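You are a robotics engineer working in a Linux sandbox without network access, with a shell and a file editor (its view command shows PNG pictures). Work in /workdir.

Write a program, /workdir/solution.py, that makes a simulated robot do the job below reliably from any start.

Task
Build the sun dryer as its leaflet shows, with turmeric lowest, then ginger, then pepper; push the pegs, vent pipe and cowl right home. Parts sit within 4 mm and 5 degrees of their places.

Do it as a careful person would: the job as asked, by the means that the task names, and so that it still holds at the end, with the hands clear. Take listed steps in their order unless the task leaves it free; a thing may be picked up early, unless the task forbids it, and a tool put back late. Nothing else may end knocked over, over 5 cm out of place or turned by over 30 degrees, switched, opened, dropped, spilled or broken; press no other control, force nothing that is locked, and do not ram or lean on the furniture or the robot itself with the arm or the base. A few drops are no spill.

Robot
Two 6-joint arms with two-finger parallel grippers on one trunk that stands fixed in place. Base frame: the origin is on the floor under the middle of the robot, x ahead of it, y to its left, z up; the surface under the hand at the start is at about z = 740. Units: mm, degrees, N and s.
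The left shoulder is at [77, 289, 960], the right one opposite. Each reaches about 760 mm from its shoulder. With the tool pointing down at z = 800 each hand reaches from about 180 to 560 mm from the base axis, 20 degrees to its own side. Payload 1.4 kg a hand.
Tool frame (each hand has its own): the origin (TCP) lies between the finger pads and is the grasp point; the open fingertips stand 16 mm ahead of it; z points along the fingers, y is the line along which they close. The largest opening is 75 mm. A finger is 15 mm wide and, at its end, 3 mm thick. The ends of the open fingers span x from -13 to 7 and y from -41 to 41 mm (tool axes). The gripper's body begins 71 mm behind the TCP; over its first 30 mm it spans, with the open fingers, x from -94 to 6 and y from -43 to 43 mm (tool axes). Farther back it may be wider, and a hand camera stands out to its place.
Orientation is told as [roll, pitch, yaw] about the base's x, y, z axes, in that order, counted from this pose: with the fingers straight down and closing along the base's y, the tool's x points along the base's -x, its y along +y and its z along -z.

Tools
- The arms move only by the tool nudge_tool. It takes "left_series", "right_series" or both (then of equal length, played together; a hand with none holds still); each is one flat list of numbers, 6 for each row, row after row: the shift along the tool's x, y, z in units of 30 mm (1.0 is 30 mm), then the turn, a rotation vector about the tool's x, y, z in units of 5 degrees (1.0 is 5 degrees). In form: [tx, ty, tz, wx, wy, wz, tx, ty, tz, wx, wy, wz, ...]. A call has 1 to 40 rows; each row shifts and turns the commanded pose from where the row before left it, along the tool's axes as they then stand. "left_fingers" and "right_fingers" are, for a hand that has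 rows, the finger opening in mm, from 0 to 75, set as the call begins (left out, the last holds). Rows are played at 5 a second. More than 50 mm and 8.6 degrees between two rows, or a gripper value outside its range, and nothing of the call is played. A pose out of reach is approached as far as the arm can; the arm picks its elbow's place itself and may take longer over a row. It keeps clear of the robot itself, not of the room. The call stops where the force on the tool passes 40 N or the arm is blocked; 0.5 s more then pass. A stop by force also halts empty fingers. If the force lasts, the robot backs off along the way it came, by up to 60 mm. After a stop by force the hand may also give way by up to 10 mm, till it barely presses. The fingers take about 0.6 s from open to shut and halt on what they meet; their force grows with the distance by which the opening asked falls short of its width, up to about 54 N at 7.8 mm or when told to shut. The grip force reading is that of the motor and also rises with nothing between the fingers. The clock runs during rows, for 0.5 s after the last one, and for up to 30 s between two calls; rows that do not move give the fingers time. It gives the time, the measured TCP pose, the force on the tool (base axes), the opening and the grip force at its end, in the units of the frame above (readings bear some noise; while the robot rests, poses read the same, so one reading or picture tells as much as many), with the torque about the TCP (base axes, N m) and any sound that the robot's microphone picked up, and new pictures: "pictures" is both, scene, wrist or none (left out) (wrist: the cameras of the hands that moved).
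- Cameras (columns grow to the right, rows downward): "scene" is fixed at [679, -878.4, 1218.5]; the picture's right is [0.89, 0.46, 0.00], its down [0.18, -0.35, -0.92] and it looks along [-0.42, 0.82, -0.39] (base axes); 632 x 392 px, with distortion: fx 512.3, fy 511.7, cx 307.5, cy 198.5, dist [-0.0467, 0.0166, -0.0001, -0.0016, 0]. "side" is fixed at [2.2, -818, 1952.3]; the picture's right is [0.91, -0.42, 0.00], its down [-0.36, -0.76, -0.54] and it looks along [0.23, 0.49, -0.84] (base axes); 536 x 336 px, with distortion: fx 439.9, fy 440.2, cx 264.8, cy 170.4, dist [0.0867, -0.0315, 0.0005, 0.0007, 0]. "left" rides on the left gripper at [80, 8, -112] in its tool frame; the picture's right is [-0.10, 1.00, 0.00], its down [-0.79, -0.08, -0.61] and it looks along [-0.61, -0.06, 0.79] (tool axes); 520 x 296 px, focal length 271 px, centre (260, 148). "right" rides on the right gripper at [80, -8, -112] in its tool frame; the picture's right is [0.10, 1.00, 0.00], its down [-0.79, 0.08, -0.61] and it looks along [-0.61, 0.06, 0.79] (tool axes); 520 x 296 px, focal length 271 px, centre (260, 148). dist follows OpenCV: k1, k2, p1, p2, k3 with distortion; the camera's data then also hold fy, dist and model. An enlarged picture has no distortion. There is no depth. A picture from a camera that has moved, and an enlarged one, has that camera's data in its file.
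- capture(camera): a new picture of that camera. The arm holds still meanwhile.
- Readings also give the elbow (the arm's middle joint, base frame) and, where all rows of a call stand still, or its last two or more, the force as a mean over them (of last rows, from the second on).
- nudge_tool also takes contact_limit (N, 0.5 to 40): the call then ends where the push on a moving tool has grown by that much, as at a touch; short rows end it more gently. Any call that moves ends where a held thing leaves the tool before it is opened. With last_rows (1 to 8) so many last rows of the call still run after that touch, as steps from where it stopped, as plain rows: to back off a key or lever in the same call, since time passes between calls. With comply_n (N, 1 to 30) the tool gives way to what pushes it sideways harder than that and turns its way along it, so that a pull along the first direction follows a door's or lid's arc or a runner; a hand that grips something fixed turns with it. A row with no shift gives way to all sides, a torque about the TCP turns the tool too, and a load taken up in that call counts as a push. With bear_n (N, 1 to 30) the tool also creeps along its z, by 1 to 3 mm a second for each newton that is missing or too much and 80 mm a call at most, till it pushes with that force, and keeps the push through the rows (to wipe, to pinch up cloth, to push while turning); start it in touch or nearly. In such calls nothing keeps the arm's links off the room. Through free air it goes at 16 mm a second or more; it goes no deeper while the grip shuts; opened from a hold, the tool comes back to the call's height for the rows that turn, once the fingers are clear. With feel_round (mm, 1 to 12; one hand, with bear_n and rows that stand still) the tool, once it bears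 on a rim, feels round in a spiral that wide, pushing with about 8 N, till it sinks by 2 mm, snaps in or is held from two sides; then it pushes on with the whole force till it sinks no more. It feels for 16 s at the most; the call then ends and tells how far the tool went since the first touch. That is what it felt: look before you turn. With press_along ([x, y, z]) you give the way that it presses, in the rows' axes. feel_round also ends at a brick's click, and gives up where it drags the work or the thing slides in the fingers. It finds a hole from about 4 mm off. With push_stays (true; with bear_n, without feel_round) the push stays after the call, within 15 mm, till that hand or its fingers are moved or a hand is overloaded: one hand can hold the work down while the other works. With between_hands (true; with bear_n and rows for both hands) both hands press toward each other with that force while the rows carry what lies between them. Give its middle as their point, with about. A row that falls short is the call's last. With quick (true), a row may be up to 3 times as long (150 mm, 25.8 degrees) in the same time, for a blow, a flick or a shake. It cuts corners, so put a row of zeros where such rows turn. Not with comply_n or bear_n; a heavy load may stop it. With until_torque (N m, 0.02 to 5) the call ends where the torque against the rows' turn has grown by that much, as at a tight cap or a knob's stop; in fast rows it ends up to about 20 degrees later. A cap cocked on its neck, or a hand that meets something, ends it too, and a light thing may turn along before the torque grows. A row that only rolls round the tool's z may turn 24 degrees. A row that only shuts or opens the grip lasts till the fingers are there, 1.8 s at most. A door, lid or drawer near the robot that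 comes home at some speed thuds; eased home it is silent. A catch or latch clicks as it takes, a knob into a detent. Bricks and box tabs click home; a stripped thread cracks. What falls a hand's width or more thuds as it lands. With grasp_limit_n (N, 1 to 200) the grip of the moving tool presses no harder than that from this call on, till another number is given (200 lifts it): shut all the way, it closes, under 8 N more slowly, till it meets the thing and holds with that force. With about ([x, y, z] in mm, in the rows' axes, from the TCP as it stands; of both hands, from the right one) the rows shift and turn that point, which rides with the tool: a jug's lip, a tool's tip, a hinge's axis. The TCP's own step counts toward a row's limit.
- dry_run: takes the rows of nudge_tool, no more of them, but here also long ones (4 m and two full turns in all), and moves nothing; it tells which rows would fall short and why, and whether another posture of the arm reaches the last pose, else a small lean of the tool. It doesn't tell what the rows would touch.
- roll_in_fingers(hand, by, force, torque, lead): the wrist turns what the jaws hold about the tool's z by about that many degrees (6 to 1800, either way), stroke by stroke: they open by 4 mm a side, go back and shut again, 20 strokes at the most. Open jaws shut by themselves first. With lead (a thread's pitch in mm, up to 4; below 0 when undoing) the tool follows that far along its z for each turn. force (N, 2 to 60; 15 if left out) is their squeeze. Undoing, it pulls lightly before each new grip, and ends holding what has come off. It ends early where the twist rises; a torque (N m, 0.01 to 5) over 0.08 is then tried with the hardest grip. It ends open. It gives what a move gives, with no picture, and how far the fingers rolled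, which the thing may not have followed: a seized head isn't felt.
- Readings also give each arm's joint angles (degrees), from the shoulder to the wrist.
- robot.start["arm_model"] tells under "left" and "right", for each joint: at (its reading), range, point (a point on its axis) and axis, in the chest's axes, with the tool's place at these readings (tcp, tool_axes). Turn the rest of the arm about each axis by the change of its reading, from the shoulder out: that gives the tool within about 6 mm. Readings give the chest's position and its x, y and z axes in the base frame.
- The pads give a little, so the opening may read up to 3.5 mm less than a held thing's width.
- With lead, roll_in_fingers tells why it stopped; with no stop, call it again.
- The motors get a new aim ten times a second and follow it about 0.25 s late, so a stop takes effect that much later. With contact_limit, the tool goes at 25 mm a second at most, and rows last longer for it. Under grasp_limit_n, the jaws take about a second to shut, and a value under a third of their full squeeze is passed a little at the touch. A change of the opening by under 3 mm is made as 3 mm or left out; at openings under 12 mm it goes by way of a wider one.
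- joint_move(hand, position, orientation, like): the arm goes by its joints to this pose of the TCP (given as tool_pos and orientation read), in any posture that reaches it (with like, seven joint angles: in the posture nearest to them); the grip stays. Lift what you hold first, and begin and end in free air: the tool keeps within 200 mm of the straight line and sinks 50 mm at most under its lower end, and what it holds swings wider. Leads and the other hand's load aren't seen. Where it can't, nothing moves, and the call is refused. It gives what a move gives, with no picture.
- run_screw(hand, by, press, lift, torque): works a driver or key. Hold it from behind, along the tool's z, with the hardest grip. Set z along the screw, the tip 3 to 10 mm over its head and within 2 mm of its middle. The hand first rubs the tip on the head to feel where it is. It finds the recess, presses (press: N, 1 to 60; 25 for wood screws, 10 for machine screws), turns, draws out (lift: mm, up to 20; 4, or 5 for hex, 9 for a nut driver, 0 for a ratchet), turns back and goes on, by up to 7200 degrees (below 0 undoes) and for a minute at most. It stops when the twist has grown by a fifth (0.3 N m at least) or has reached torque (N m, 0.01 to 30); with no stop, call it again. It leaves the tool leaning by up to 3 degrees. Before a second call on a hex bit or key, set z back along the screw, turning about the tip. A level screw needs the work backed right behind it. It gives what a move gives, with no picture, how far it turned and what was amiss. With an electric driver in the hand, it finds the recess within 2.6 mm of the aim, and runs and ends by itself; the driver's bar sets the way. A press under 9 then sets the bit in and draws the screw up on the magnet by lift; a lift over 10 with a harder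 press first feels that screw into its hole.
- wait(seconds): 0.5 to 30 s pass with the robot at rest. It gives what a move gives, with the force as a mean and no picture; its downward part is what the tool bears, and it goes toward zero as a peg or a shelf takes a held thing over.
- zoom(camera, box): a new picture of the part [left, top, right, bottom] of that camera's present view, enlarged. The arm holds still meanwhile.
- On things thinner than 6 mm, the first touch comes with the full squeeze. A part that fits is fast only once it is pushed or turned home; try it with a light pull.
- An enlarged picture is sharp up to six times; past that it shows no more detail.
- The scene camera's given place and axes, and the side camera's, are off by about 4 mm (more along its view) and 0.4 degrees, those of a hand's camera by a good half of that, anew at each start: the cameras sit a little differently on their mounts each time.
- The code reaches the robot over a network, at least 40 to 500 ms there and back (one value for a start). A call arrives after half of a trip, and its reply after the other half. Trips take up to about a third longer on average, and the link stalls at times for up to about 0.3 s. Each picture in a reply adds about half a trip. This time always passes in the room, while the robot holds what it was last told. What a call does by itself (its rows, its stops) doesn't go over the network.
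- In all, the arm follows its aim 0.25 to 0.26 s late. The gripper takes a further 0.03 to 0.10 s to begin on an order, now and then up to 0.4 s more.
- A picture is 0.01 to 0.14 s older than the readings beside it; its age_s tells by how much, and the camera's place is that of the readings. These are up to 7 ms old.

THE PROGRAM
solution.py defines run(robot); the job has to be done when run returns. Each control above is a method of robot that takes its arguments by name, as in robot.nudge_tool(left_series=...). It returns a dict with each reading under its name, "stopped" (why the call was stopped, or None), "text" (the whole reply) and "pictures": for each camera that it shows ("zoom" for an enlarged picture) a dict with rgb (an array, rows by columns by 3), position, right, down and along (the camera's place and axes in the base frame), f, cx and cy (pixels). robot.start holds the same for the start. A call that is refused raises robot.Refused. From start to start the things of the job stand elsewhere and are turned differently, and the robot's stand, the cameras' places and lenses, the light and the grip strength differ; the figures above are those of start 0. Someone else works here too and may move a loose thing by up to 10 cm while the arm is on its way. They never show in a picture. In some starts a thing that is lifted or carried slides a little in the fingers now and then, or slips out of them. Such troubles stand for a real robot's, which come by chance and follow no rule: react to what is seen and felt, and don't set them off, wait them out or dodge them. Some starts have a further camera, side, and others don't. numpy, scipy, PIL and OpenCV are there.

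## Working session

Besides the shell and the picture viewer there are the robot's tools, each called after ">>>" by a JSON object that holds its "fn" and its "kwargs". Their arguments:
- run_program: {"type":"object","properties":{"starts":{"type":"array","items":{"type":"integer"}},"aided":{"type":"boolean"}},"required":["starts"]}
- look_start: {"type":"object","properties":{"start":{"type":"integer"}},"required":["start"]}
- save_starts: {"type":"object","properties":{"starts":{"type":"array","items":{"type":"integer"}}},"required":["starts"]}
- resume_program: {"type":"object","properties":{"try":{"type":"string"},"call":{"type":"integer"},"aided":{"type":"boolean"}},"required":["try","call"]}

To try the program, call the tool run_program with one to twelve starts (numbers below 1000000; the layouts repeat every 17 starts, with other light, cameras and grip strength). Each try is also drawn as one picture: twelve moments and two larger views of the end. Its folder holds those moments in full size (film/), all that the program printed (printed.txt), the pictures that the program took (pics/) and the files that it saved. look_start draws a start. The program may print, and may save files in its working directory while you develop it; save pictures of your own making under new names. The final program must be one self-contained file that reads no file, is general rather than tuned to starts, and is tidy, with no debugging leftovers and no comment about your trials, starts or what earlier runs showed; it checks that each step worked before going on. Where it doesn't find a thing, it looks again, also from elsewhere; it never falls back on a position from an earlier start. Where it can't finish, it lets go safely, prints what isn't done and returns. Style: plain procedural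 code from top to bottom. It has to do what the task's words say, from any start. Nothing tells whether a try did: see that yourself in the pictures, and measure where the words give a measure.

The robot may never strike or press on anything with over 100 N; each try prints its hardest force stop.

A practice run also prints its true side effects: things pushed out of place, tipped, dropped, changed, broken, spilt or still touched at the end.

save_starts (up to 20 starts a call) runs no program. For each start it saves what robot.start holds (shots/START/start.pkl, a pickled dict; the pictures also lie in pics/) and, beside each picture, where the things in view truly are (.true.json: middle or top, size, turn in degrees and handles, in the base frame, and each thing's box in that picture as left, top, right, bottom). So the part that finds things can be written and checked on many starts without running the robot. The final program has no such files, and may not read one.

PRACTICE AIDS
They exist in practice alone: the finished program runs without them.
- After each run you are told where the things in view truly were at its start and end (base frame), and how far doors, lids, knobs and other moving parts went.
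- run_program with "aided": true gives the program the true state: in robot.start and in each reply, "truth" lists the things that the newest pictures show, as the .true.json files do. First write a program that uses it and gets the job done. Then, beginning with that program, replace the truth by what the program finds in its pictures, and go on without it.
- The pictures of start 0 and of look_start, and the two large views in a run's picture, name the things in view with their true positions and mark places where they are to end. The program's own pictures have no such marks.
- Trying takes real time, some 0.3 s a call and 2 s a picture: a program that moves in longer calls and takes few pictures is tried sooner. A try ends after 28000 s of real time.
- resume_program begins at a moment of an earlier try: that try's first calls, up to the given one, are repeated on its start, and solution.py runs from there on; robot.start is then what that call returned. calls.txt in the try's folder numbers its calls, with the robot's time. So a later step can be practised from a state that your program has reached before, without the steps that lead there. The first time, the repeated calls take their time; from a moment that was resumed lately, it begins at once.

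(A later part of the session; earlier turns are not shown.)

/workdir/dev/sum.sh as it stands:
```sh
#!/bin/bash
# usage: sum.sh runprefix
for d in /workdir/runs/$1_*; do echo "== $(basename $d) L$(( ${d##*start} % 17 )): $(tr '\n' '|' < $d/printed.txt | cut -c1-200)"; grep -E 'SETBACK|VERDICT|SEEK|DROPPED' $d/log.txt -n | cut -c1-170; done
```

>>> {"fn": "run_program", "kwargs": {"starts": [509,505,506,510,502,514], "aided": true}}

```text
start 509: the program ran to its end; ended at 1901 s after 1204 calls; force stops 0; side effects: none; picture: runs/065_start509/film.png
truly, at the start (base frame, mm): slate dryer base middle [398.0, -25.0, 760.0], turned -86.0 degrees; dryer side middle [613.0, -235.0, 832.0], turned -121.0 degrees; dryer side middle [587.0, -277.0, 832.0], turned 59.0 degrees; black back panel middle [553.0, -333.0, 814.0], turned -31.0 degrees; turmeric tray middle [257.0, 357.0, 749.0], turned 179.0 degrees; ginger tray middle [278.0, 203.0, 749.0], turned -110.0 degrees; pepper tray middle [484.0, 405.0, 749.0], turned 175.0 degrees; framed front pane middle [527.0, -375.0, 814.0], turned -31.0 degrees; glazed dryer roof middle [309.0, -331.0, 754.0], turned 87.0 degrees; roof peg middle [220.0, -18.0, 747.0], turned -6.0 degrees; roof peg middle [167.0, -204.0, 747.0], turned 87.0 degrees; black vent pipe middle [534.0, 82.0, 754.0], turned 60.0 degrees; vent cowl middle [508.0, 258.0, 754.0], turned -141.0 degrees; panel holder middle [572.0, -303.0, 756.0], turned -121.0 degrees; sun dryer leaflet middle [690.0, 101.0, 873.0], turned -91.0 degrees
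truly, at the end (base frame, mm): slate dryer base middle [398.0, -25.0, 760.0], turned -86.0 degrees; dryer side middle [403.0, -100.0, 840.0], turned 94.0 degrees; dryer side middle [393.0, 50.0, 840.0], turned -86.0 degrees; black back panel middle [456.0, -22.0, 822.0], turned 94.0 degrees; turmeric tray middle [398.0, -26.0, 799.0], turned 94.0 degrees; ginger tray middle [398.0, -25.0, 831.0], turned 94.0 degrees; pepper tray middle [398.0, -25.0, 863.0], turned 94.0 degrees; framed front pane middle [340.0, -30.0, 822.0], turned 94.0 degrees; glazed dryer roof middle [397.0, -25.0, 899.0], turned 94.0 degrees; roof peg middle [392.0, 59.0, 904.0], turned -86.0 degrees; roof peg middle [403.0, -108.0, 904.0], turned 94.0 degrees; black vent pipe middle [397.0, -25.0, 926.0], turned 154.0 degrees; vent cowl middle [397.0, -25.0, 958.0], turned -138.0 degrees; press spindle middle [445.0, 595.0, 785.0], turned -90.0 degrees; red handwheel middle [260.0, 575.0, 748.0], turned -90.0 degrees; brass column middle [445.0, 655.0, 792.0], turned -90.0 degrees
Working on the side 1: the side 1 slid in the fingers
Working on the side 1: the pipe was not where it had been seen
Working on the side 1: the pipe was not where it had been seen
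Working on the side 2: the side 2 slid in the fingers
The dryer is built.
setbacks 4 cpu 112

start 505: the program ran to its end; ended at 1275 s after 935 calls; force stops 0; side effects: none; picture: runs/065_start505/film.png
truly, at the start (base frame, mm): slate dryer base middle [421.0, -115.0, 760.0], turned -19.0 degrees; dryer side middle [521.0, -330.0, 832.0], turned -63.0 degrees; dryer side middle [543.0, -375.0, 832.0], turned 117.0 degrees; black back panel middle [573.0, -433.0, 814.0], turned 27.0 degrees; turmeric tray middle [201.0, 42.0, 749.0], turned -100.0 degrees; ginger tray middle [396.0, 99.0, 749.0], turned -83.0 degrees; pepper tray middle [225.0, 275.0, 749.0], turned 131.0 degrees; framed front pane middle [595.0, -477.0, 814.0], turned 27.0 degrees; glazed dryer roof middle [305.0, -396.0, 754.0], turned -103.0 degrees; roof peg middle [226.0, -73.0, 747.0], turned 132.0 degrees; roof peg middle [206.0, -151.0, 747.0], turned -110.0 degrees; black vent pipe middle [512.0, 140.0, 754.0], turned 126.0 degrees; vent cowl middle [574.0, 249.0, 754.0], turned 100.0 degrees; panel holder middle [557.0, -401.0, 756.0], turned -63.0 degrees; sun dryer leaflet middle [686.0, -18.0, 873.0], turned -87.0 degrees; red handwheel middle [260.0, 475.0, 748.0], turned -90.0 degrees
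truly, at the end (base frame, mm): slate dryer base middle [423.0, -115.0, 760.0], turned -19.0 degrees; dryer side middle [494.0, -140.0, 840.0], turned 161.0 degrees; dryer side middle [352.0, -91.0, 840.0], turned -19.0 degrees; black back panel middle [404.0, -170.0, 822.0], turned -19.0 degrees; turmeric tray middle [423.0, -115.0, 799.0], turned -19.0 degrees; ginger tray middle [422.0, -115.0, 831.0], turned -19.0 degrees; pepper tray middle [422.0, -115.0, 863.0], turned 161.0 degrees; framed front pane middle [442.0, -61.0, 822.0], turned -19.0 degrees; glazed dryer roof middle [422.0, -114.0, 899.0], turned -19.0 degrees; roof peg middle [501.0, -142.0, 904.0], turned 161.0 degrees; roof peg middle [344.0, -88.0, 904.0], turned -19.0 degrees; black vent pipe middle [422.0, -114.0, 926.0], turned 86.0 degrees; vent cowl middle [422.0, -114.0, 958.0], turned 51.0 degrees; press spindle middle [445.0, 495.0, 785.0], turned -90.0 degrees; brass column middle [445.0, 555.0, 792.0], turned -90.0 degrees; red handwheel middle [260.0, 475.0, 748.0], turned -90.0 degrees
Working on the pepper: the pepper slipped out of the fingers
The dryer is built.
setbacks 1 cpu 69

start 506: the program ran to its end; ended at 1444 s after 851 calls; force stops 0; side effects: none; picture: runs/065_start506/film.png
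truly, at the start (base frame, mm): slate dryer base middle [480.0, -173.0, 760.0], turned -84.0 degrees; dryer side middle [575.0, -391.0, 832.0], turned -84.0 degrees; dryer side middle [580.0, -441.0, 832.0], turned 96.0 degrees; black back panel middle [587.0, -506.0, 814.0], turned 6.0 degrees; turmeric tray middle [281.0, 64.0, 749.0], turned -27.0 degrees; ginger tray middle [457.0, 67.0, 749.0], turned -92.0 degrees; pepper tray middle [391.0, 298.0, 749.0], turned -106.0 degrees; framed front pane middle [592.0, -556.0, 814.0], turned 6.0 degrees; glazed dryer roof middle [386.0, -447.0, 754.0], turned -80.0 degrees; roof peg middle [273.0, -159.0, 747.0], turned -80.0 degrees; roof peg middle [272.0, -264.0, 747.0], turned -123.0 degrees; black vent pipe middle [565.0, 11.0, 754.0], turned -173.0 degrees; vent cowl middle [548.0, 217.0, 754.0], turned -33.0 degrees; red handwheel middle [310.0, 425.0, 748.0], turned -90.0 degrees; panel holder middle [583.0, -471.0, 756.0], turned -84.0 degrees; press spindle middle [495.0, 445.0, 785.0], turned -90.0 degrees
truly, at the end (base frame, mm): slate dryer base middle [480.0, -173.0, 760.0], turned -84.0 degrees; dryer side middle [488.0, -248.0, 840.0], turned 96.0 degrees; dryer side middle [473.0, -98.0, 840.0], turned -84.0 degrees; black back panel middle [538.0, -167.0, 822.0], turned 96.0 degrees; turmeric tray middle [480.0, -174.0, 799.0], turned 96.0 degrees; ginger tray middle [480.0, -174.0, 831.0], turned -84.0 degrees; pepper tray middle [480.0, -173.0, 863.0], turned 96.0 degrees; framed front pane middle [423.0, -178.0, 822.0], turned 96.0 degrees; glazed dryer roof middle [481.0, -173.0, 899.0], turned -84.0 degrees; roof peg middle [472.0, -90.0, 904.0], turned -84.0 degrees; roof peg middle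 [489.0, -257.0, 904.0], turned 96.0 degrees; black vent pipe middle [481.0, -173.0, 926.0], turned 170.0 degrees; vent cowl middle [481.0, -173.0, 958.0], turned -72.0 degrees; red handwheel middle [310.0, 425.0, 748.0], turned -90.0 degrees; wing nut middle [315.0, 515.0, 749.0], turned -120.0 degrees; press beam middle [400.0, 495.0, 750.0], turned -90.0 degrees
The dryer is built.
setbacks 0 cpu 61

start 510: the program ran to its end; ended at 950 s after 685 calls; force stops 0; side effects: none; picture: runs/065_start510/film.png
truly, at the start (base frame, mm): slate dryer base middle [401.0, -89.0, 760.0], turned -98.0 degrees; dryer side middle [540.0, -285.0, 832.0], turned -101.0 degrees; dryer side middle [530.0, -334.0, 832.0], turned 79.0 degrees; black back panel middle [518.0, -398.0, 814.0], turned -11.0 degrees; turmeric tray middle [212.0, 137.0, 749.0], turned -102.0 degrees; ginger tray middle [360.0, 134.0, 749.0], turned -81.0 degrees; pepper tray middle [348.0, 360.0, 749.0], turned -43.0 degrees; framed front pane middle [509.0, -447.0, 814.0], turned -11.0 degrees; glazed dryer roof middle [281.0, -374.0, 754.0], turned -64.0 degrees; roof peg middle [216.0, -66.0, 747.0], turned 131.0 degrees; roof peg middle [183.0, -1.0, 747.0], turned -157.0 degrees; black vent pipe middle [563.0, 43.0, 754.0], turned -92.0 degrees; vent cowl middle [476.0, 101.0, 754.0], turned -147.0 degrees; panel holder middle [525.0, -363.0, 756.0], turned -101.0 degrees; sun dryer leaflet middle [711.0, 12.0, 873.0], turned -90.0 degrees
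truly, at the end (base frame, mm): slate dryer base middle [401.0, -89.0, 760.0], turned -98.0 degrees; dryer side middle [411.0, -15.0, 840.0], turned -98.0 degrees; dryer side middle [391.0, -164.0, 840.0], turned 83.0 degrees; black back panel middle [459.0, -97.0, 822.0], turned 82.0 degrees; turmeric tray middle [401.0, -89.0, 799.0], turned 82.0 degrees; ginger tray middle [401.0, -89.0, 831.0], turned -97.0 degrees; pepper tray middle [402.0, -89.0, 863.0], turned -97.0 degrees; framed front pane middle [344.0, -82.0, 822.0], turned 82.0 degrees; glazed dryer roof middle [402.0, -89.0, 899.0], turned -98.0 degrees; roof peg middle [412.0, -7.0, 904.0], turned -98.0 degrees; roof peg middle [390.0, -172.0, 904.0], turned 80.0 degrees; black vent pipe middle [402.0, -89.0, 926.0], turned 68.0 degrees; vent cowl middle [402.0, -89.0, 958.0], turned 160.0 degrees; press spindle middle [445.0, 545.0, 785.0], turned -90.0 degrees; brass column middle [445.0, 605.0, 792.0], turned -90.0 degrees; press beam middle [350.0, 595.0, 750.0], turned -90.0 degrees
The dryer is built.
setbacks 0 cpu 60

start 502: the program ran to its end; ended at 971 s after 706 calls; force stops 0; side effects: none; picture: runs/065_start502/film.png
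truly, at the start (base frame, mm): slate dryer base middle [396.0, -150.0, 760.0], turned -87.0 degrees; dryer side middle [479.0, -348.0, 832.0], turned -92.0 degrees; dryer side middle [478.0, -398.0, 832.0], turned 88.0 degrees; black back panel middle [476.0, -463.0, 814.0], turned -2.0 degrees; turmeric tray middle [236.0, 67.0, 749.0], turned -98.0 degrees; ginger tray middle [375.0, 67.0, 749.0], turned -81.0 degrees; pepper tray middle [475.0, 318.0, 749.0], turned -84.0 degrees; framed front pane middle [474.0, -513.0, 814.0], turned -2.0 degrees; glazed dryer roof middle [293.0, -449.0, 754.0], turned 87.0 degrees; roof peg middle [267.0, -105.0, 747.0], turned -77.0 degrees; roof peg middle [262.0, -203.0, 747.0], turned 15.0 degrees; black vent pipe middle [515.0, 35.0, 754.0], turned 88.0 degrees; vent cowl middle [410.0, 193.0, 754.0], turned -112.0 degrees; panel holder middle [477.0, -428.0, 756.0], turned -92.0 degrees; sun dryer leaflet middle [705.0, -76.0, 873.0], turned -86.0 degrees; press spindle middle [445.0, 495.0, 785.0], turned -90.0 degrees
truly, at the end (base frame, mm): slate dryer base middle [396.0, -150.0, 760.0], turned -87.0 degrees; dryer side middle [400.0, -225.0, 840.0], turned 93.0 degrees; dryer side middle [392.0, -75.0, 840.0], turned -87.0 degrees; black back panel middle [454.0, -147.0, 822.0], turned 93.0 degrees; turmeric tray middle [396.0, -150.0, 799.0], turned -87.0 degrees; ginger tray middle [396.0, -150.0, 831.0], turned -87.0 degrees; pepper tray middle [397.0, -149.0, 863.0], turned 93.0 degrees; framed front pane middle [338.0, -154.0, 822.0], turned 93.0 degrees; glazed dryer roof middle [396.0, -150.0, 899.0], turned -87.0 degrees; roof peg middle [400.0, -233.0, 904.0], turned 93.0 degrees; roof peg middle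 [392.0, -68.0, 904.0], turned -87.0 degrees; black vent pipe middle [396.0, -150.0, 926.0], turned 138.0 degrees; vent cowl middle [396.0, -150.0, 958.0], turned -139.0 degrees; press spindle middle [445.0, 495.0, 785.0], turned -90.0 degrees; brass column middle [445.0, 555.0, 792.0], turned -90.0 degrees; brass column middle [445.0, 615.0, 792.0], turned -90.0 degrees
The dryer is built.
setbacks 0 cpu 57

start 514: the program ran to its end; ended at 1343 s after 805 calls; force stops 0; side effects: none; picture: runs/065_start514/film.png
truly, at the start (base frame, mm): slate dryer base middle [424.0, -133.0, 760.0], turned -97.0 degrees; dryer side middle [495.0, -321.0, 832.0], turned -87.0 degrees; dryer side middle [497.0, -371.0, 832.0], turned 93.0 degrees; black back panel middle [500.0, -436.0, 814.0], turned 3.0 degrees; turmeric tray middle [223.0, 107.0, 749.0], turned 101.0 degrees; ginger tray middle [367.0, 94.0, 749.0], turned -89.0 degrees; pepper tray middle [349.0, 278.0, 749.0], turned -163.0 degrees; framed front pane middle [503.0, -486.0, 814.0], turned 3.0 degrees; glazed dryer roof middle [309.0, -409.0, 754.0], turned -90.0 degrees; roof peg middle [267.0, -177.0, 747.0], turned -29.0 degrees; roof peg middle [221.0, -254.0, 747.0], turned 23.0 degrees; black vent pipe middle [531.0, 45.0, 754.0], turned -74.0 degrees; vent cowl middle [501.0, 218.0, 754.0], turned 146.0 degrees; panel holder middle [498.0, -401.0, 756.0], turned -87.0 degrees; sun dryer leaflet middle [682.0, -36.0, 873.0], turned -91.0 degrees; red handwheel middle [260.0, 475.0, 748.0], turned -90.0 degrees
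truly, at the end (base frame, mm): slate dryer base middle [424.0, -133.0, 760.0], turned -97.0 degrees; dryer side middle [434.0, -59.0, 840.0], turned -97.0 degrees; dryer side middle [415.0, -208.0, 840.0], turned 83.0 degrees; black back panel middle [482.0, -141.0, 822.0], turned 83.0 degrees; turmeric tray middle [424.0, -134.0, 799.0], turned -97.0 degrees; ginger tray middle [424.0, -134.0, 831.0], turned -97.0 degrees; pepper tray middle [425.0, -134.0, 863.0], turned 83.0 degrees; framed front pane middle [367.0, -127.0, 822.0], turned 83.0 degrees; glazed dryer roof middle [425.0, -133.0, 899.0], turned -97.0 degrees; roof peg middle [414.0, -216.0, 904.0], turned 83.0 degrees; roof peg middle [435.0, -50.0, 904.0], turned -97.0 degrees; black vent pipe middle [425.0, -133.0, 926.0], turned 141.0 degrees; vent cowl middle [425.0, -133.0, 958.0], turned 139.0 degrees; press spindle middle [445.0, 495.0, 785.0], turned -90.0 degrees; red handwheel middle [260.0, 475.0, 748.0], turned -90.0 degrees; brass column middle [445.0, 555.0, 792.0], turned -90.0 degrees
The dryer is built.
setbacks 0 cpu 67
```

```bash
cd /workdir; dev/sum.sh 065; grep -n "result pepper\|PLAN pepper" runs/065_start505/log.txt | cut -c1-150; grep -n "ODD\|place pipe\|still pipe\|SETBACK\|SEEK" runs/065_start509/log.txt | cut -c1-170 | head -30
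```

```text
== 065_start502 L9: The dryer is built.|setbacks 0 cpu 57|
2811:VERDICT side 1:0.3 side 2:0.5 back:0.2 turmeric:0.2 ginger:0.2 pepper:1.7 pane:0.5 roof:0.4 peg 1:0.7 peg 2:0.9 pipe:0.5 cowl:0.6
== 065_start505 L12: Working on the pepper: the pepper slipped out of the fingers|The dryer is built.|setbacks 1 cpu 69|
1780:SETBACK pepper the pepper slipped out of the fingers 
1953:  SEEK pepper [([381.0, 169.0, 749.0], 154.0, 0, [740.0, 758.0])]
3602:VERDICT side 1:0.9 side 2:0.3 back:0.4 turmeric:0.1 ginger:1.1 pepper:1.1 pane:1.0 roof:1.4 peg 1:0.6 peg 2:1.2 pipe:1.4 cowl:1.4
== 065_start506 L13: The dryer is built.|setbacks 0 cpu 61|
3133:VERDICT side 1:0.3 side 2:1.4 back:0.4 turmeric:0.8 ginger:0.7 pepper:0.5 pane:1.7 roof:1.3 peg 1:1.6 peg 2:2.1 pipe:1.4 cowl:1.5
== 065_start509 L16: Working on the side 1: the side 1 slid in the fingers|Working on the side 1: the pipe was not where it had been seen|Working on the side 1: the pipe was not where it had been seen|Working on the side 
929:SETBACK side 1 the side 1 slid in the fingers 
1496:SETBACK side 1 the pipe was not where it had been seen 
1666:  SEEK pipe [([466.0, -465.0, 754.0], -11.0, 90, [740.0, 769.0])]
1754:SETBACK side 1 the pipe was not where it had been seen 
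2140:SETBACK side 2 the side 2 slid in the fingers 
4811:VERDICT side 1:0.7 side 2:0.6 back:0.4 turmeric:0.8 ginger:0.3 pepper:0.5 pane:1.2 roof:0.9 peg 1:2.5 peg 2:0.5 pipe:0.9 cowl:1.0
== 065_start510 L0: The dryer is built.|setbacks 0 cpu 60|
2740:VERDICT side 1:0.3 side 2:0.5 back:0.5 turmeric:0.1 ginger:0.1 pepper:0.9 pane:0.8 roof:0.9 peg 1:0.7 peg 2:1.3 pipe:0.9 cowl:0.9
== 065_start514 L4: The dryer is built.|setbacks 0 cpu 67|
3104:VERDICT side 1:0.8 side 2:1.0 back:0.8 turmeric:0.8 ginger:0.7 pepper:1.5 pane:1.4 roof:1.6 peg 1:2.3 peg 2:1.3 pipe:1.7 cowl:1.9
1574:PLAN pepper left 31.55 None [  0.    45.7   26.     0.   180.01  -0.  ]
1714:  result pepper [0.91 0.96] (np.float64(0.5493687203383548), np.float64(0.11796619293566399))
1716:PLAN pepper left 16.99 base [-27.71  45.7   25.41   0.   162.01  -0.  ]
2010:PLAN pepper left 16.67 base [-27.71  45.7   25.41   0.   162.01  -0.  ]
2185:  result pepper [0.94 0.86] (np.float64(0.49563949844759325), np.float64(0.1667134056268871))
725:  place pipe [0.83 0.74] (np.float64(0.546598463048447), np.float64(0.22099279205198713))
742:  place pipe [0.71 0.75] (np.float64(0.38968591201368713), np.float64(0.0659686827230693))
929:SETBACK side 1 the side 1 slid in the fingers 
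1247:   still pipe 4 0.90
1488:  ODD pipe [0.35]
1493:  place pipe [0.36] (np.float64(7.134651363880433e-15), np.float64(0.0))
1496:SETBACK side 1 the pipe was not where it had been seen 
1666:  SEEK pipe [([466.0, -465.0, 754.0], -11.0, 90, [740.0, 769.0])]
1746:  ODD pipe [0.53]
1751:  place pipe [0.62] (np.float64(5.750116511501333e-14), np.float64(0.0))
1754:SETBACK side 1 the pipe was not where it had been seen 
1883:   still pipe 4 0.92
2140:SETBACK side 2 the side 2 slid in the fingers 
2362:   still pipe 4 0.89
4423:  place pipe [0.81] (np.float64(0.6437910990361434), np.float64(0.3741787987182038))
4431:  place pipe [0.79] (np.float64(0.5749376025956319), np.float64(0.1483104490742885))
```

```bash
cd /workdir; cat src/45_looking.py; cat src/50_finding.py
```

```text
# ---------------------------------------------------------------- looking

GOOD_MATCH = 0.62
FINEST = 5.0  # pixels per mm; larger pictures show details that the models lack


def outline(name):
    corners = model_of(name)['corners']
    return apply(pose(name), box(*np.column_stack([corners.min(0), corners.max(0)]).ravel()))


def snapshot(camera, points=None):
    """A new picture; with points in the world, enlarged to the part that shows them. None if they are out of view."""
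    lens = W['cameras'][camera]
    size = np.array(lens['size'], float)
    if points is not None:
        points = apply(inv(pose('eye ' + camera)), points)
        uv = project(lens, points)
        low, high = np.clip(uv.min(0) - 6, 0, size), np.clip(uv.max(0) + 6, 0, size)
        if (high - low).min() < 10:
            return None
        part = size * max(((high - low) / size).max(), 1 / 6, lens['f'] / max(points[:, 2].min(), 1) / FINEST)
        if part[0] < 0.85 * size[0]:
            corner = np.clip((low + high - part) / 2, 0, size - part)
            reply = control('zoom', camera=camera, box=np.round(np.r_[corner, corner + part]).astype(int).tolist())
            return make_picture(camera, reply['pictures']['zoom'])
    return make_picture(camera, control('capture', camera=camera)['pictures'][camera])


def study(picture, names):
    """Fits things to a picture, the best known first. Gives the fits of those that should show."""
    fits = []
    note_picture(picture, names)  # DEV
    for name in sorted(names, key=lambda name: doubt(name, picture['eye'])) if picture else ():
        fit = fit_thing(picture, name)
        if fit:
            fits.append(fit)
            note_fit(picture, name, fit)  # DEV
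            if fit['match'] > GOOD_MATCH:
                accept(picture, name, fit)
    return fits


def study_together(pictures, name, spreads):
    """Fits one thing to several pictures and gives the matches.

    It tries each picture first, and each added covariance, till all fit well. A later covariance has to fit clearly better."""
    before, results = (W['x'], W['P']), []
    for (k, cov), first in itertools.product(enumerate(spreads), range(len(pictures))):
        W['x'], W['P'] = before[0].copy(), before[1].copy()
        loosen(name, cov)
        fits = [fit for picture in pictures[first:] + pictures[:first] for fit in study(picture, [name])]
        matches = [fit['match'] for fit in fits]
        results.append((sum((fit['match'] - 0.45) * np.sqrt(fit['worth']) for fit in fits) - 1.8 * k, matches, W['x'], W['P']))
        if min(matches, default=1) > 0.75:
            break
    _, matches, W['x'], W['P'] = max(results, key=lambda result: result[0], default=(0, [], *before))
    return matches


def share_seen(camera, points, leave_out):
    scene = stage(camera, leave_out)
    points = apply(scene['to_camera'], points)
    shown = (points[:, 2] > 20) & within(W['cameras'][camera], project(W['cameras'][camera], points), 5)
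    return in_sight(points[shown], scene['solids'], scene['balls']).sum() / len(points)


def find_view(hand, points, leave_out, distances):
    """Joint angles from which a hand's camera sees many of the points, or None."""
    eye, count, state = W['nodes']['eye ' + hand]['pose'], 600, W['state'][hand]
    T = (turn('z', RNG.uniform(0, 360, count)) @ turn('y', RNG.uniform(0, 70, count))
         @ turn('z', RNG.uniform(0, 360, count)) @ DOWN @ eye)
    distance = RNG.uniform(*distances, count)
    T[:, :3, 3] = points.mean(0) - distance[:, None] * (T[:, :3, :3] @ (0, -0.26, 0.97))
    q = joints_for(hand, T @ inv(eye))
    usable = (joint_room(hand, q) > 4) & (clearance(hand, q, gripper_balls(state['gap']), obstacles(hand)) > 28)
    effort = distance / 1500 + np.linalg.norm((q - true_joints(hand)) * JOINT_WEIGHTS, axis=1) / 1500
    errors, scores = true_joints(hand) - state['q'], {}
    for k in np.flatnonzero(usable)[:25]:
        W['state'][hand] = dict(q=q[k] - errors, play=0.0, gap=state['gap'])
        scores[k] = share_seen(hand, points, leave_out) - effort[k]
    W['state'][hand] = state
    return q[max(scores, key=scores.get)] if scores else None
# ---------------------------------------------------------------- finding things on the bench

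MAP_CORNER, MAP_SIZE = np.array([130.0, -660.0]), np.array([690, 1320])  # the part of the bench that is searched
POOR_MATCH, FAIR_MATCH, SURE_MATCH = 0.35, 0.55, 0.72
# How materials look against the bare bench (lightness, red over blue, red over green, roughness), and the spread.
SHADES = {'table': ((-0.03, 0, 0, 0.03), (0.2, 0.06, 0.04, 0.25)), 'paper': ((0, 0.05, 0.04, 0), (0.35, 0.08, 0.05, 1)),
          'slate': ((-0.62, -0.04, 0.01, 0), (0.25, 0.06, 0.04, 1)), 'black': ((-1, 0, 0.02, 0), (0.35, 0.09, 0.05, 1)),
          'pine': ((-0.25, 0.36, 0.15, 0), (0.55, 0.12, 0.05, 1)), 'teak': ((-0.55, 0.56, 0.31, 0), (0.45, 0.18, 0.08, 1)),
          'peg': ((-0.62, 0.18, 0.18, 0), (0.3, 0.12, 0.09, 1)), 'metal': ((-0.1, -0.01, 0.01, 0.22), (0.45, 0.06, 0.04, 0.1))}
NO_CLUE = 0.2  # the likeness that speaks neither for nor against a thing
FLIPS = np.concatenate([turn(axis, [90, 180, 270]) for axis in 'xyz'])
SPICES = {'turmeric': (-0.38, 0.45, 0.27), 'ginger': (-0.26, 0.2, 0.07), 'pepper': (-0.64, 0.02, 0)}


def revisit(picture):
    """Puts the arms' states back to what they were for a picture."""
    for hand in HANDS:
        set_state(hand, picture['state'][hand])


def open_pixels(picture, leave_out):
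    """Where a picture shows the map's part of the bench and nothing that is known, and those points of the bench."""
    revisit(picture)
    scene, small = stage(picture['camera'], leave_out), np.array(picture['size']) // 4
    rays = rays_through(picture, (np.indices(small).T.reshape(-1, 2) + 0.5) * picture['size'] / small - 0.5)
    eye = inv(scene['to_camera'])
    points = rays * ((eye[2, 3] - TABLE) / np.maximum(-rays @ eye[2, :3], 1e-3))[:, None]
    hidden = np.isfinite(cast(scene['solids'], rays, 0, False)[0]) | behind_balls(points, scene['balls'])
    shown = cv2.erode((~hidden & (rays @ eye[2, :3] < -0.1)).reshape(small[::-1]).astype(np.uint8), np.ones((3, 3)))
    return shown > 0, apply(eye, points).reshape(*small[::-1], 3)


def shades(picture, shown, points):
    """Each pixel's colour against that of the bare bench, whose shading is fitted as a smooth surface."""
    colours = layer(picture, 'log') @ np.array([[0.33, 1, 1], [0.34, 0, -1], [0.33, -1, 0]], np.float32)
    small = cv2.resize(colours, shown.shape[::-1], interpolation=cv2.INTER_AREA)
    u, v = np.meshgrid(np.linspace(-1, 1, shown.shape[1]), np.linspace(-1, 1, shown.shape[0]))
    terms = np.dstack([np.ones_like(u), u, v, u * u, u * v, v * v])
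    bench = shown & (np.abs(points[..., 0] - 410) < 220) & (np.abs(points[..., 1]) < 560)
    if bench.sum() < 100:
        return None
    values, basis = small[bench], terms[bench]
    pale = values[values[:, 0] - values[:, 1] >= np.median(values[:, 0] - values[:, 1])]
    fit = np.outer(np.eye(6)[0], np.median(pale, 0))
    for _ in range(4):
        weights = np.exp(-0.5 * (((values - basis @ fit) / (0.12, 0.04, 0.03)) ** 2).sum(1))
        fit = np.linalg.solve((basis.T * weights) @ basis + np.diag([1e-6] + [3] * 5), (basis.T * weights) @ values)
    colours -= cv2.resize((terms @ fit).astype(np.float32), picture['size'])
    light = colours[..., 0]
    roughness = np.sqrt(np.maximum(cv2.blur(light ** 2, (7, 7)) - cv2.blur(light, (7, 7)) ** 2, 0))
    return np.dstack([colours, np.minimum(roughness, 0.3)])


def likeness(colours, material):
    mean, deviation = np.array(SHADES[material], np.float32)
    return np.exp(-0.5 * np.square((colours - mean) / deviation) @ np.ones(4, np.float32))


def bench_views(pictures, leave_out=()):
    """For each picture, how much its pixels look like each material, where it counts, and its camera's matrix."""
    views = []
    for picture in pictures:
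        shown, points = open_pixels(picture, leave_out)
        if picture.get('shades') is None:
            picture['shades'] = shades(picture, shown, points)
        if picture['shades'] is not None:
            K = np.array([[picture['f'], 0, picture['cx'] - 0.5], [0, picture['f'], picture['cy'] - 0.5], [0, 0, 1]])
            views.append(dict(shades=picture['shades'], matrix=K @ inv(pose(picture['eye']))[:3],
                              shown=cv2.resize(shown.astype(np.float32), picture['size'])))
    return views


def material_map(views, material, height, cell, unseen=0.1):
    """How much each cell of the bench's map looks like a material at a height, from 0 to 1, in the views that show it."""
    rows, columns = (MAP_SIZE // cell).tolist()
    cells = np.array([[0, cell, MAP_CORNER[0]], [cell, 0, MAP_CORNER[1]], [0, 0, TABLE + height], [0, 0, 1]])
    total = np.zeros((rows, columns, 2), np.float32) + np.float32((0.5 * unseen, 0.5))
    for view in views:
        if material not in view:
            view[material] = np.dstack([likeness(view['shades'], material) * view['shown'], view['shown']])
        total += cv2.warpPerspective(view[material], view['matrix'] @ cells, (columns, rows),
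                                     flags=cv2.INTER_LINEAR | cv2.WARP_INVERSE_MAP)
    return total[..., 0] / total[..., 1]


def stencils(model, rest, cell):
    """What a resting thing shows from above, with the bench around it: for each material, a mask for each height."""
    side = 3 * (2 * int((np.linalg.norm(apply(rest, model['corners'])[:, :2], axis=1).max() + 12) / cell) + 3)
    points = (np.indices((side, side)).reshape(2, -1).T - (side - 1) / 2) * cell / 3
    depth, material, _ = cast([(model, shift(z=5000) @ turn('x', 180) @ rest)],
                              np.column_stack([points * (1, -1) / 5000, np.ones(len(points))]))
    bare = np.isinf(depth)
    level = np.round((5000 - np.minimum(depth, 5000)) / (4 * cell)) * 4 * cell
    away = cv2.distanceTransform(bare.reshape(side, side).astype(np.uint8), cv2.DIST_L2, 3).ravel() * cell / 3
    areas = {name: (away > 2) & (away < 12) if name == 'table' else material == MATERIALS.index(name) for name in SHADES}
    return {name: {height: np.float32((area & (level == height)).reshape(side // 3, 3, -1, 3).sum((1, 3)) / area.sum())
                   for height in np.unique(level[area])} for name, area in areas.items() if area.sum() > 0.02 * (~bare).sum()}


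def candidates(views, kind, rest, count):
    """The poses on the bench where the views' colours best suit a thing, with their scores."""
    model = MODELS[kind]
    cell, step = (6, 6) if model['radius'] > 100 else (3, 6) if model['radius'] > 50 else (2, 15)
    layers = [[(material_map(views, material, height, cell), mask) for height, mask in masks.items()]
              for material, masks in stencils(model, rest, cell).items()]
    side, best, yaws = len(layers[0][0][1]), np.zeros(MAP_SIZE // cell), np.zeros(MAP_SIZE // cell)
    for yaw in range(0, (1, 360, 180)[model['turns']] if abs(rest[2, 2]) > 0.99 else 360, step):
        spin = cv2.getRotationMatrix2D(((side - 1) / 2,) * 2, yaw, 1)
        shares = [sum(cv2.filter2D(image, -1, cv2.warpAffine(mask, spin, (side, side))) for image, mask in parts) for parts in layers]
        score = np.prod(shares, 0)
        yaws[score > best] = yaw
        best = np.maximum(best, score)
    found = []
    for _ in range(count):
        at = np.unravel_index(best.argmax(), best.shape)
        found.append((shift(*(MAP_CORNER + cell * np.array(at)), TABLE) @ turn('z', yaws[at]) @ rest, best[at] ** (1 / len(layers))))
        cv2.circle(best, (int(at[1]), int(at[0])), int(12 / cell) + 3, 0, -1)
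    return found


def study_stored(pictures, name):
    """Fits a thing to earlier pictures in turn. Gives its mean match, counted down where few of them show it."""
    matches = []
    for picture in pictures:
        revisit(picture)
        matches += [fit['match'] for fit in study(picture, [name])]
    return np.sum(sorted(matches)[-3:]) / (min(len(matches), 3) + 0.25)


def by_sight(pictures, name):
    """The pictures that show a thing, those with the most of it first; and how much of its edges they show."""
    worths = []
    for picture in pictures:
        revisit(picture)
        samples = edge_samples(picture, model_of(name), relative(name, picture['eye'])[0], stage(picture['camera'], [name]), 100)
        worths.append(samples['weight'].sum())
    return [pictures[k] for k in np.argsort(worths)[::-1] if worths[k] > 4], sum(worths)


def resting_places(pictures, name):
    """Poses on the bench where a thing may rest, the likeliest first, each with its covariance."""
    views, model, places = bench_views(pictures), model_of(name), []
    for T, _ in sorted([found for rest in REST_POSES[KIND[name]] for found in candidates(views, KIND[name], rest, 14)],
                       key=lambda found: -found[1])[:20]:
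        flipped = model['turns'] == 2 and T[:3, 0] @ pose(name)[:3, 0] < 0
        places.append([(like, level_spread(name, like, 3 + model['radius'] / 12, 6))
                       for like in lookalikes(name, T @ turn('z', 180 * flipped))])
    return places


def colour_clue(picture, material):
    """How much each pixel speaks for a material and not for a known thing, and how far away the known things are."""
    revisit(picture)
    scene, small = stage(picture['camera']), np.array(picture['size']) // 2
    rays = rays_through(picture, (np.indices(small).T.reshape(-1, 2) + 0.5) * picture['size'] / small - 0.5)
    depth, known, _ = cast(scene['solids'], rays)
    depth = np.where(behind_balls(rays * 2000, scene['balls']), 0, np.minimum(depth, 2000))
    depth, known = [cv2.resize(np.float32(values.reshape(small[::-1])), picture['size'], interpolation=cv2.INTER_NEAREST)
                    for values in (depth, known)]
    rival = np.max([likeness(picture['shades'], other) * cv2.dilate(np.uint8(known == MATERIALS.index(other)), np.ones((5, 5)))
                    for other in SHADES if other != 'table'], 0)
    odds = np.log((likeness(picture['shades'], material) + 0.08) / (np.maximum(rival, NO_CLUE) + 0.08))
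    return dict(picture=picture, to_camera=scene['to_camera'], odds=odds, depth=cv2.erode(depth, np.ones((3, 3))))


def skin(model, count):
    """Points spread evenly over those faces of a model that are of its main material, from its middle; and their normals."""
    grid, views = (np.arange(3000)[:, None] * (0.7549, 0.5698) % 1 * 2 - 1) * model['radius'], []
    rays = np.column_stack([grid / 5000, np.ones(len(grid))])
    for view in np.concatenate([turn('x', [0, 90, 180, 270]), turn('y', [90, 270])]):
        depth, material, normal = cast([(model, shift(z=5000) @ view @ shift(*-model['middle']))], rays)
        points = rays * np.minimum(depth, 1e4)[:, None] - (0, 0, 5000)
        views.append(np.column_stack([points @ view[:3, :3], normal @ view[:3, :3], material]))
    found = np.stack(views, 1).reshape(-1, 7)
    return np.hsplit(found[found[:, 6] == model['materials'][0]][:count, :6], 2)


def coverage(clues, poses, points, normals, mm):
    """For each pose of a skin, how much it covers of what speaks for it, with the clues blurred by some mm."""
    total = np.minimum(apply(poses, points)[..., 2].min(1) - TABLE, 0) / 30
    for clue in clues:
        T = clue['to_camera'] @ poses
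        seen, blur = apply(T, points), 0.5 + mm * clue['picture']['f'] / max(np.median(T[:, 2, 3]), 150)
        facing = -((normals @ np.swapaxes(T[:, :3, :3], 1, 2)) * seen).sum(2) / np.linalg.norm(seen, axis=2)
        values = sample(np.dstack([cv2.GaussianBlur(clue['odds'], (0, 0), blur), clue['depth']]), project(clue['picture'], seen))
        total += (values[..., 0] * np.maximum(facing, 0) * (seen[..., 2] < values[..., 1] + 3)).mean(1)
    return total


def fallen_places(pictures, name, last):
    """Poses of any kind, about the last one known, that cover a thing's colour in the pictures; each with its covariance."""
    model, count, found = model_of(name), 3000, []
    middle, (points, normals) = apply(last, model['middle'])[0], skin(model, 160)
    clues = [colour_clue(picture, model['solids'][0][0]) for picture in pictures[:18] if picture.get('shades') is not None]
    for lean in (0.15, 0.5, 0.5, 2, 2, 2, 2):
        poses = from_twist(np.column_stack([middle + RNG.normal(0, 35 + 20 * lean, (count, 3)), RNG.normal(0, lean, (count, 3))]))
        poses[:, :3, :3] = poses[:, :3, :3] @ last[:3, :3]
        heights = RNG.random(count) ** 2 * max(apply(last, model['corners'])[:, 2].min() - TABLE, 35)
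        poses[:, 2, 3] += TABLE + heights - apply(poses, points)[..., 2].min(1)
        for mm in np.geomspace(25, 1.5, 18):
            scores = coverage(clues, poses, points, normals, mm / 5)
            best = poses[np.argsort(-scores)[:40]]
            steps = RNG.normal(0, mm, (400, 6)) * np.repeat([0.8, 1.4 / model['radius']], 3) * RNG.random((400, 1))
            parents = np.concatenate([best[(40 * RNG.random(400 - 10 * len(FLIPS)) ** 2).astype(int)], *[best[0] @ FLIPS] * 10])
            poses = np.concatenate([best, parents @ from_twist(steps)])
        upside_down = name in PANELS and poses[0, 2, 2] < 0
        found.append((scores.max(), poses[0] @ turn('x', 180 * upside_down) @ shift(*-model['middle'])))
        log('   fallen', lean, scores.max(), tw(poses[0]))  # DEV
    for _, T in sorted(found, key=lambda place: -place[0])[:3]:
        yield [(like, without_spin(name, spread(3, 200 / model['radius']))) for like in lookalikes(name, T)]


def find(name, pictures, guesses=()):
    """Searches stored pictures for a thing: at guessed poses, at rest on the bench or, if it was lost, in any pose.

    Tells whether it was found."""
    lost = name in W['nodes']
    if not lost:
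        put(name, None, np.eye(4), np.eye(6))
    now, before, results = dict(state=dict(W['state'])), (W['x'], W['P'], W['nodes'][name]), []
    places = resting_places(pictures, name)
    places[0] += [(T, without_spin(name, spread(1.5, 1.2))) for T in [*guesses, *[pose(name)] * lost]]
    for likes in itertools.chain(places, fallen_places(pictures, name, pose(name)) if lost else ()):
        for T, cov in likes:
            W['x'], W['P'] = before[0].copy(), before[1].copy()
            put(name, None, T, cov)
            shown, worth = by_sight(pictures, name)
            match = study_stored(shown[:4], name)
            results.append((match + 0.1 * np.log(worth + 1), match, W['x'], W['P'], W['nodes'][name], shown[4:]))
            log('   candidate', name, tw(pose(name)), match, worth)  # DEV
        W['x'], W['P'], W['nodes'][name] = before
        if max(result[1] for result in results) > SURE_MATCH:
            break
    results = [result for result in results if result[1] > GOOD_MATCH]
    if results:
        _, _, W['x'], W['P'], W['nodes'][name], others = max(results, key=lambda result: result[0])
        study_stored(others, name)
        W['things'].append(name)
    elif not lost:
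        del W['nodes'][name]
    revisit(now)
    return bool(results)


def contents_colour(pictures, name):
    """The mean colour inside a tray, and how far it can be trusted, from 0 to 1."""
    inside, colours = np.array([(x, y, 5.0) for x in range(-45, 46, 6) for y in range(-27, 28, 6)]), [np.zeros(4)]
    for picture in [picture for picture in pictures if picture.get('shades') is not None]:
        revisit(picture)
        scene, points = stage(picture['camera'], [name]), apply(relative(name, picture['eye'])[0], inside)
        uv = project(picture, points)
        shown = within(picture, uv, 2) & (points[:, 2] > 20) & in_sight(points, scene['solids'], scene['balls'])
        colours += list(sample(picture['shades'], uv[None])[0, shown])
    return np.mean(colours, 0)[:3], min((len(colours) - 1) / len(inside), 1)


def name_trays(pictures):
    """Shares out the names of the trays that aren't built in yet by the colours of their contents."""
    now, names = dict(state=dict(W['state'])), [name for name in TRAYS if name not in W['seated']]
    colours = {name: contents_colour(pictures, name) for name in names if name in W['things']}
    revisit(now)
    log('   trays', colours)  # DEV
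    renamed = min((dict(zip(names, order)) for order in itertools.permutations(names)), key=lambda renamed: sum(
        trust * np.square((colour - SPICES[renamed[name]]) * (1, 2, 3)).sum() for name, (colour, trust) in colours.items()))
    W['nodes'] = {renamed.get(name, name): node for name, node in W['nodes'].items()}
    W['things'] = [renamed.get(name, name) for name in W['things']]


def note_bench(pictures):
    """Notes the outline of the bare bench, and boxes around what stands on it and is no part of the job."""
    now, views = dict(state=dict(W['state'])), bench_views(pictures)
    revisit(now)
    bare = cv2.erode(np.uint8(material_map(views, 'table', 0, 3) > 0.6), np.ones((5, 5)))
    corners = cv2.convexHull(cv2.findNonZero(bare))
    W['bench'] = ConvexHull(MAP_CORNER + 3 * corners[:, 0, ::-1]).equations
    strange, W['unseen'] = cv2.erode(cv2.fillConvexPoly(np.zeros_like(bare), corners, 1), np.ones((21, 21)), borderValue=0), []
    if W['seated']:  # what shows right beside the dryer is its shadow
        rim = apply(pose('base'), [(-180, -145, 0), (180, -145, 0), (180, 145, 0), (-180, 145, 0)])
        cv2.fillConvexPoly(strange, np.int32((rim[:, :2] - MAP_CORNER)[:, ::-1] / 3), 0)
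    for low, high in ((0, 35), (45, 120)):
        strange = cv2.morphologyEx(strange & (material_map(views, 'table', low, 3, 1.0) < 0.45), cv2.MORPH_OPEN, np.ones((4, 4)))
        for column, row, columns, rows, _ in cv2.connectedComponentsWithStats(strange)[2][1:]:
            (x0, y0), (x1, y1) = MAP_CORNER + 3 * np.array([(row - 1, column - 1), (row + rows, column + columns)])
            W['unseen'].append((x0, x1, y0, y1, 0, TABLE + high, 0))
```

```bash
cd /workdir; cat runs/064_start407/printed.txt | head; grep -n "fingers" runs/064_start407/calls.txt | cut -c1-120 | sed -n 1,40p | tail -26; ls runs/064_start407/pics | wc -l; cat dev/sheet_last.py
```

```text
Working on the back: the back did not stay where it was put
Working on the back: with this grip, the place for the back is out of reach
Working on the back: with this grip, the place for the back is out of reach
Working on the back: with this grip, the place for the back is out of reach
Working on the back: with this grip, the place for the back is out of reach
Working on the back: the back was not where it had been seen
Working on the back: something held the arm up
Working on the back: with this grip, the place for the back is out of reach
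Working on the back: the back was not where it had been seen
Stopped: the back did not come to sit in its place
908
import sys, glob, os
from PIL import Image, ImageDraw
d = sys.argv[1]; a = int(sys.argv[2]); b = int(sys.argv[3]); out = sys.argv[4]
fs = [f for f in sorted(glob.glob(d + '/pics/*.png'), key=lambda f: int(os.path.basename(f).split('_')[0])) if a <= int(os.path.basename(f).split('_')[0]) <= b]
print(len(fs), [os.path.basename(f) for f in fs])
fs = fs[-20:]
W, H, C = 380, 230, 4
S = Image.new('RGB', (W * C, H * ((len(fs) + C - 1) // C)))
for i, f in enumerate(fs):
    im = Image.open(f).convert('RGB'); im.thumbnail((W, H))
    ImageDraw.Draw(im).text((2, 2), os.path.basename(f), fill=(255, 255, 0))
    S.paste(im, (W * (i % C), H * (i // C)))
S.save(out)
```

```bash
cd /workdir; head -c 600 runs/064_start407/calls.txt; echo; ls runs/064_start407/pics | grep png | sed -n 95,150p | tr '\n' ' '
```

```text
1 2.3 s nudge_tool
2 6.7 s nudge_tool
3 10.1 s nudge_tool
4 10.3 s capture
5 12.2 s nudge_tool
6 19.1 s nudge_tool
7 19.3 s capture
8 22.9 s nudge_tool
9 24.0 s nudge_tool
10 24.3 s capture
11 27.8 s nudge_tool
12 28.1 s capture
13 32.0 s nudge_tool
14 33.2 s nudge_tool
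15 33.5 s capture
16 37.0 s nudge_tool
17 37.3 s capture
18 44.0 s nudge_tool
19 44.3 s capture
20 49.2 s nudge_tool
21 50.4 s nudge_tool
22 50.7 s capture
23 56.8 s nudge_tool
24 58.6 s nudge_tool
25 65.4 s nudge_tool
26 66.6 s nudge_tool
27 66.9 s capture
28 70.4 s nudge_tool
29 70.7 s capture
30 74.2 s nudge_tool
31 74.5 s c
1150_left.png 1152_left.png 1154_left.png 1156_left.png 1161_right.png 1163_right.png 1165_right.png 1167_right.png 1170_right.png 1172_right.png 1174_right.png 1179_scene.png 1180_right.png 1181_right.png 1182_zoom.png 1186_right.png 1187_zoom.png 1195_right.png 1196_zoom.png 1198_zoom.png 1199_right.png 1203_scene.png 1204_right.png 1205_zoom.png 1206_right.png 1214_zoom.png 1215_right.png 1219_right.png 1220_zoom.png 1223_scene.png 1225_left.png 1227_left.png 1229_left.png 1231_left.png 1234_left.png 1236_left.png 123_zoom.png 1240_right.png 1243_right.png 1245_right.png 1247_right.png 1249_right.png 124_zoom.png 1251_right.png 1257_scene.png 1258_right.png 1259_right.png 1260_zoom.png 126_zoom.png 127_zoom.png 133_scene.png 134_right.png 135_zoom.png 136_zoom.png 142_zoom.png 143_zoom.png 
```

```bash
cd /workdir; python3 dev/sheet_last.py runs/064_start407 225 290 /tmp/x.png
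```

```text
22 ['232_zoom.png', '233_right.png', '237_scene.png', '238_right.png', '239_zoom.png', '240_right.png', '247_zoom.png', '248_right.png', '253_right.png', '254_zoom.png', '263_scene.png', '264_left.png', '265_zoom.png', '266_zoom.png', '270_left.png', '271_zoom.png', '277_left.png', '278_zoom.png', '285_zoom.png', '286_left.png', '289_zoom.png', '290_left.png']
```

View /tmp/x.png

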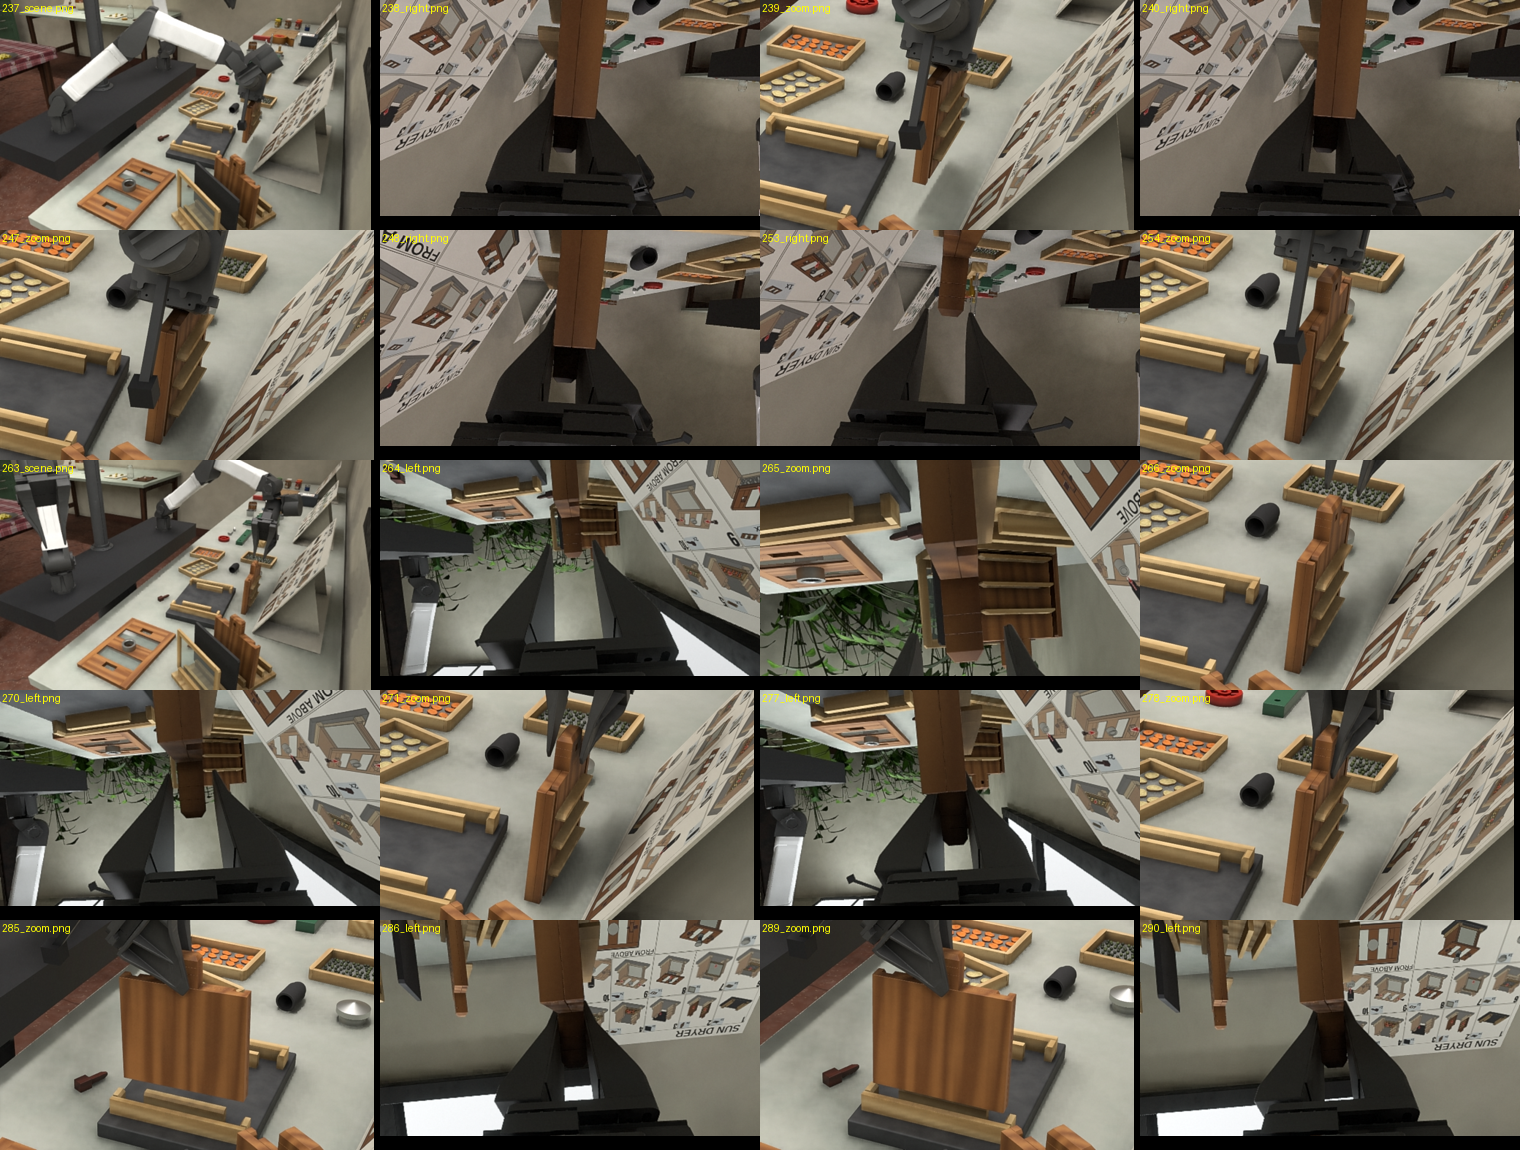

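```bash
cd /workdir; python3 dev/sheet_last.py runs/064_start407 490 560 /tmp/x.png
```

```text
20 ['497_left.png', '498_zoom.png', '500_zoom.png', '501_left.png', '507_zoom.png', '508_left.png', '510_zoom.png', '511_left.png', '513_zoom.png', '533_zoom.png', '534_zoom.png', '541_zoom.png', '542_zoom.png', '545_scene.png', '547_left.png', '549_left.png', '551_left.png', '553_left.png', '556_left.png', '558_left.png']
```

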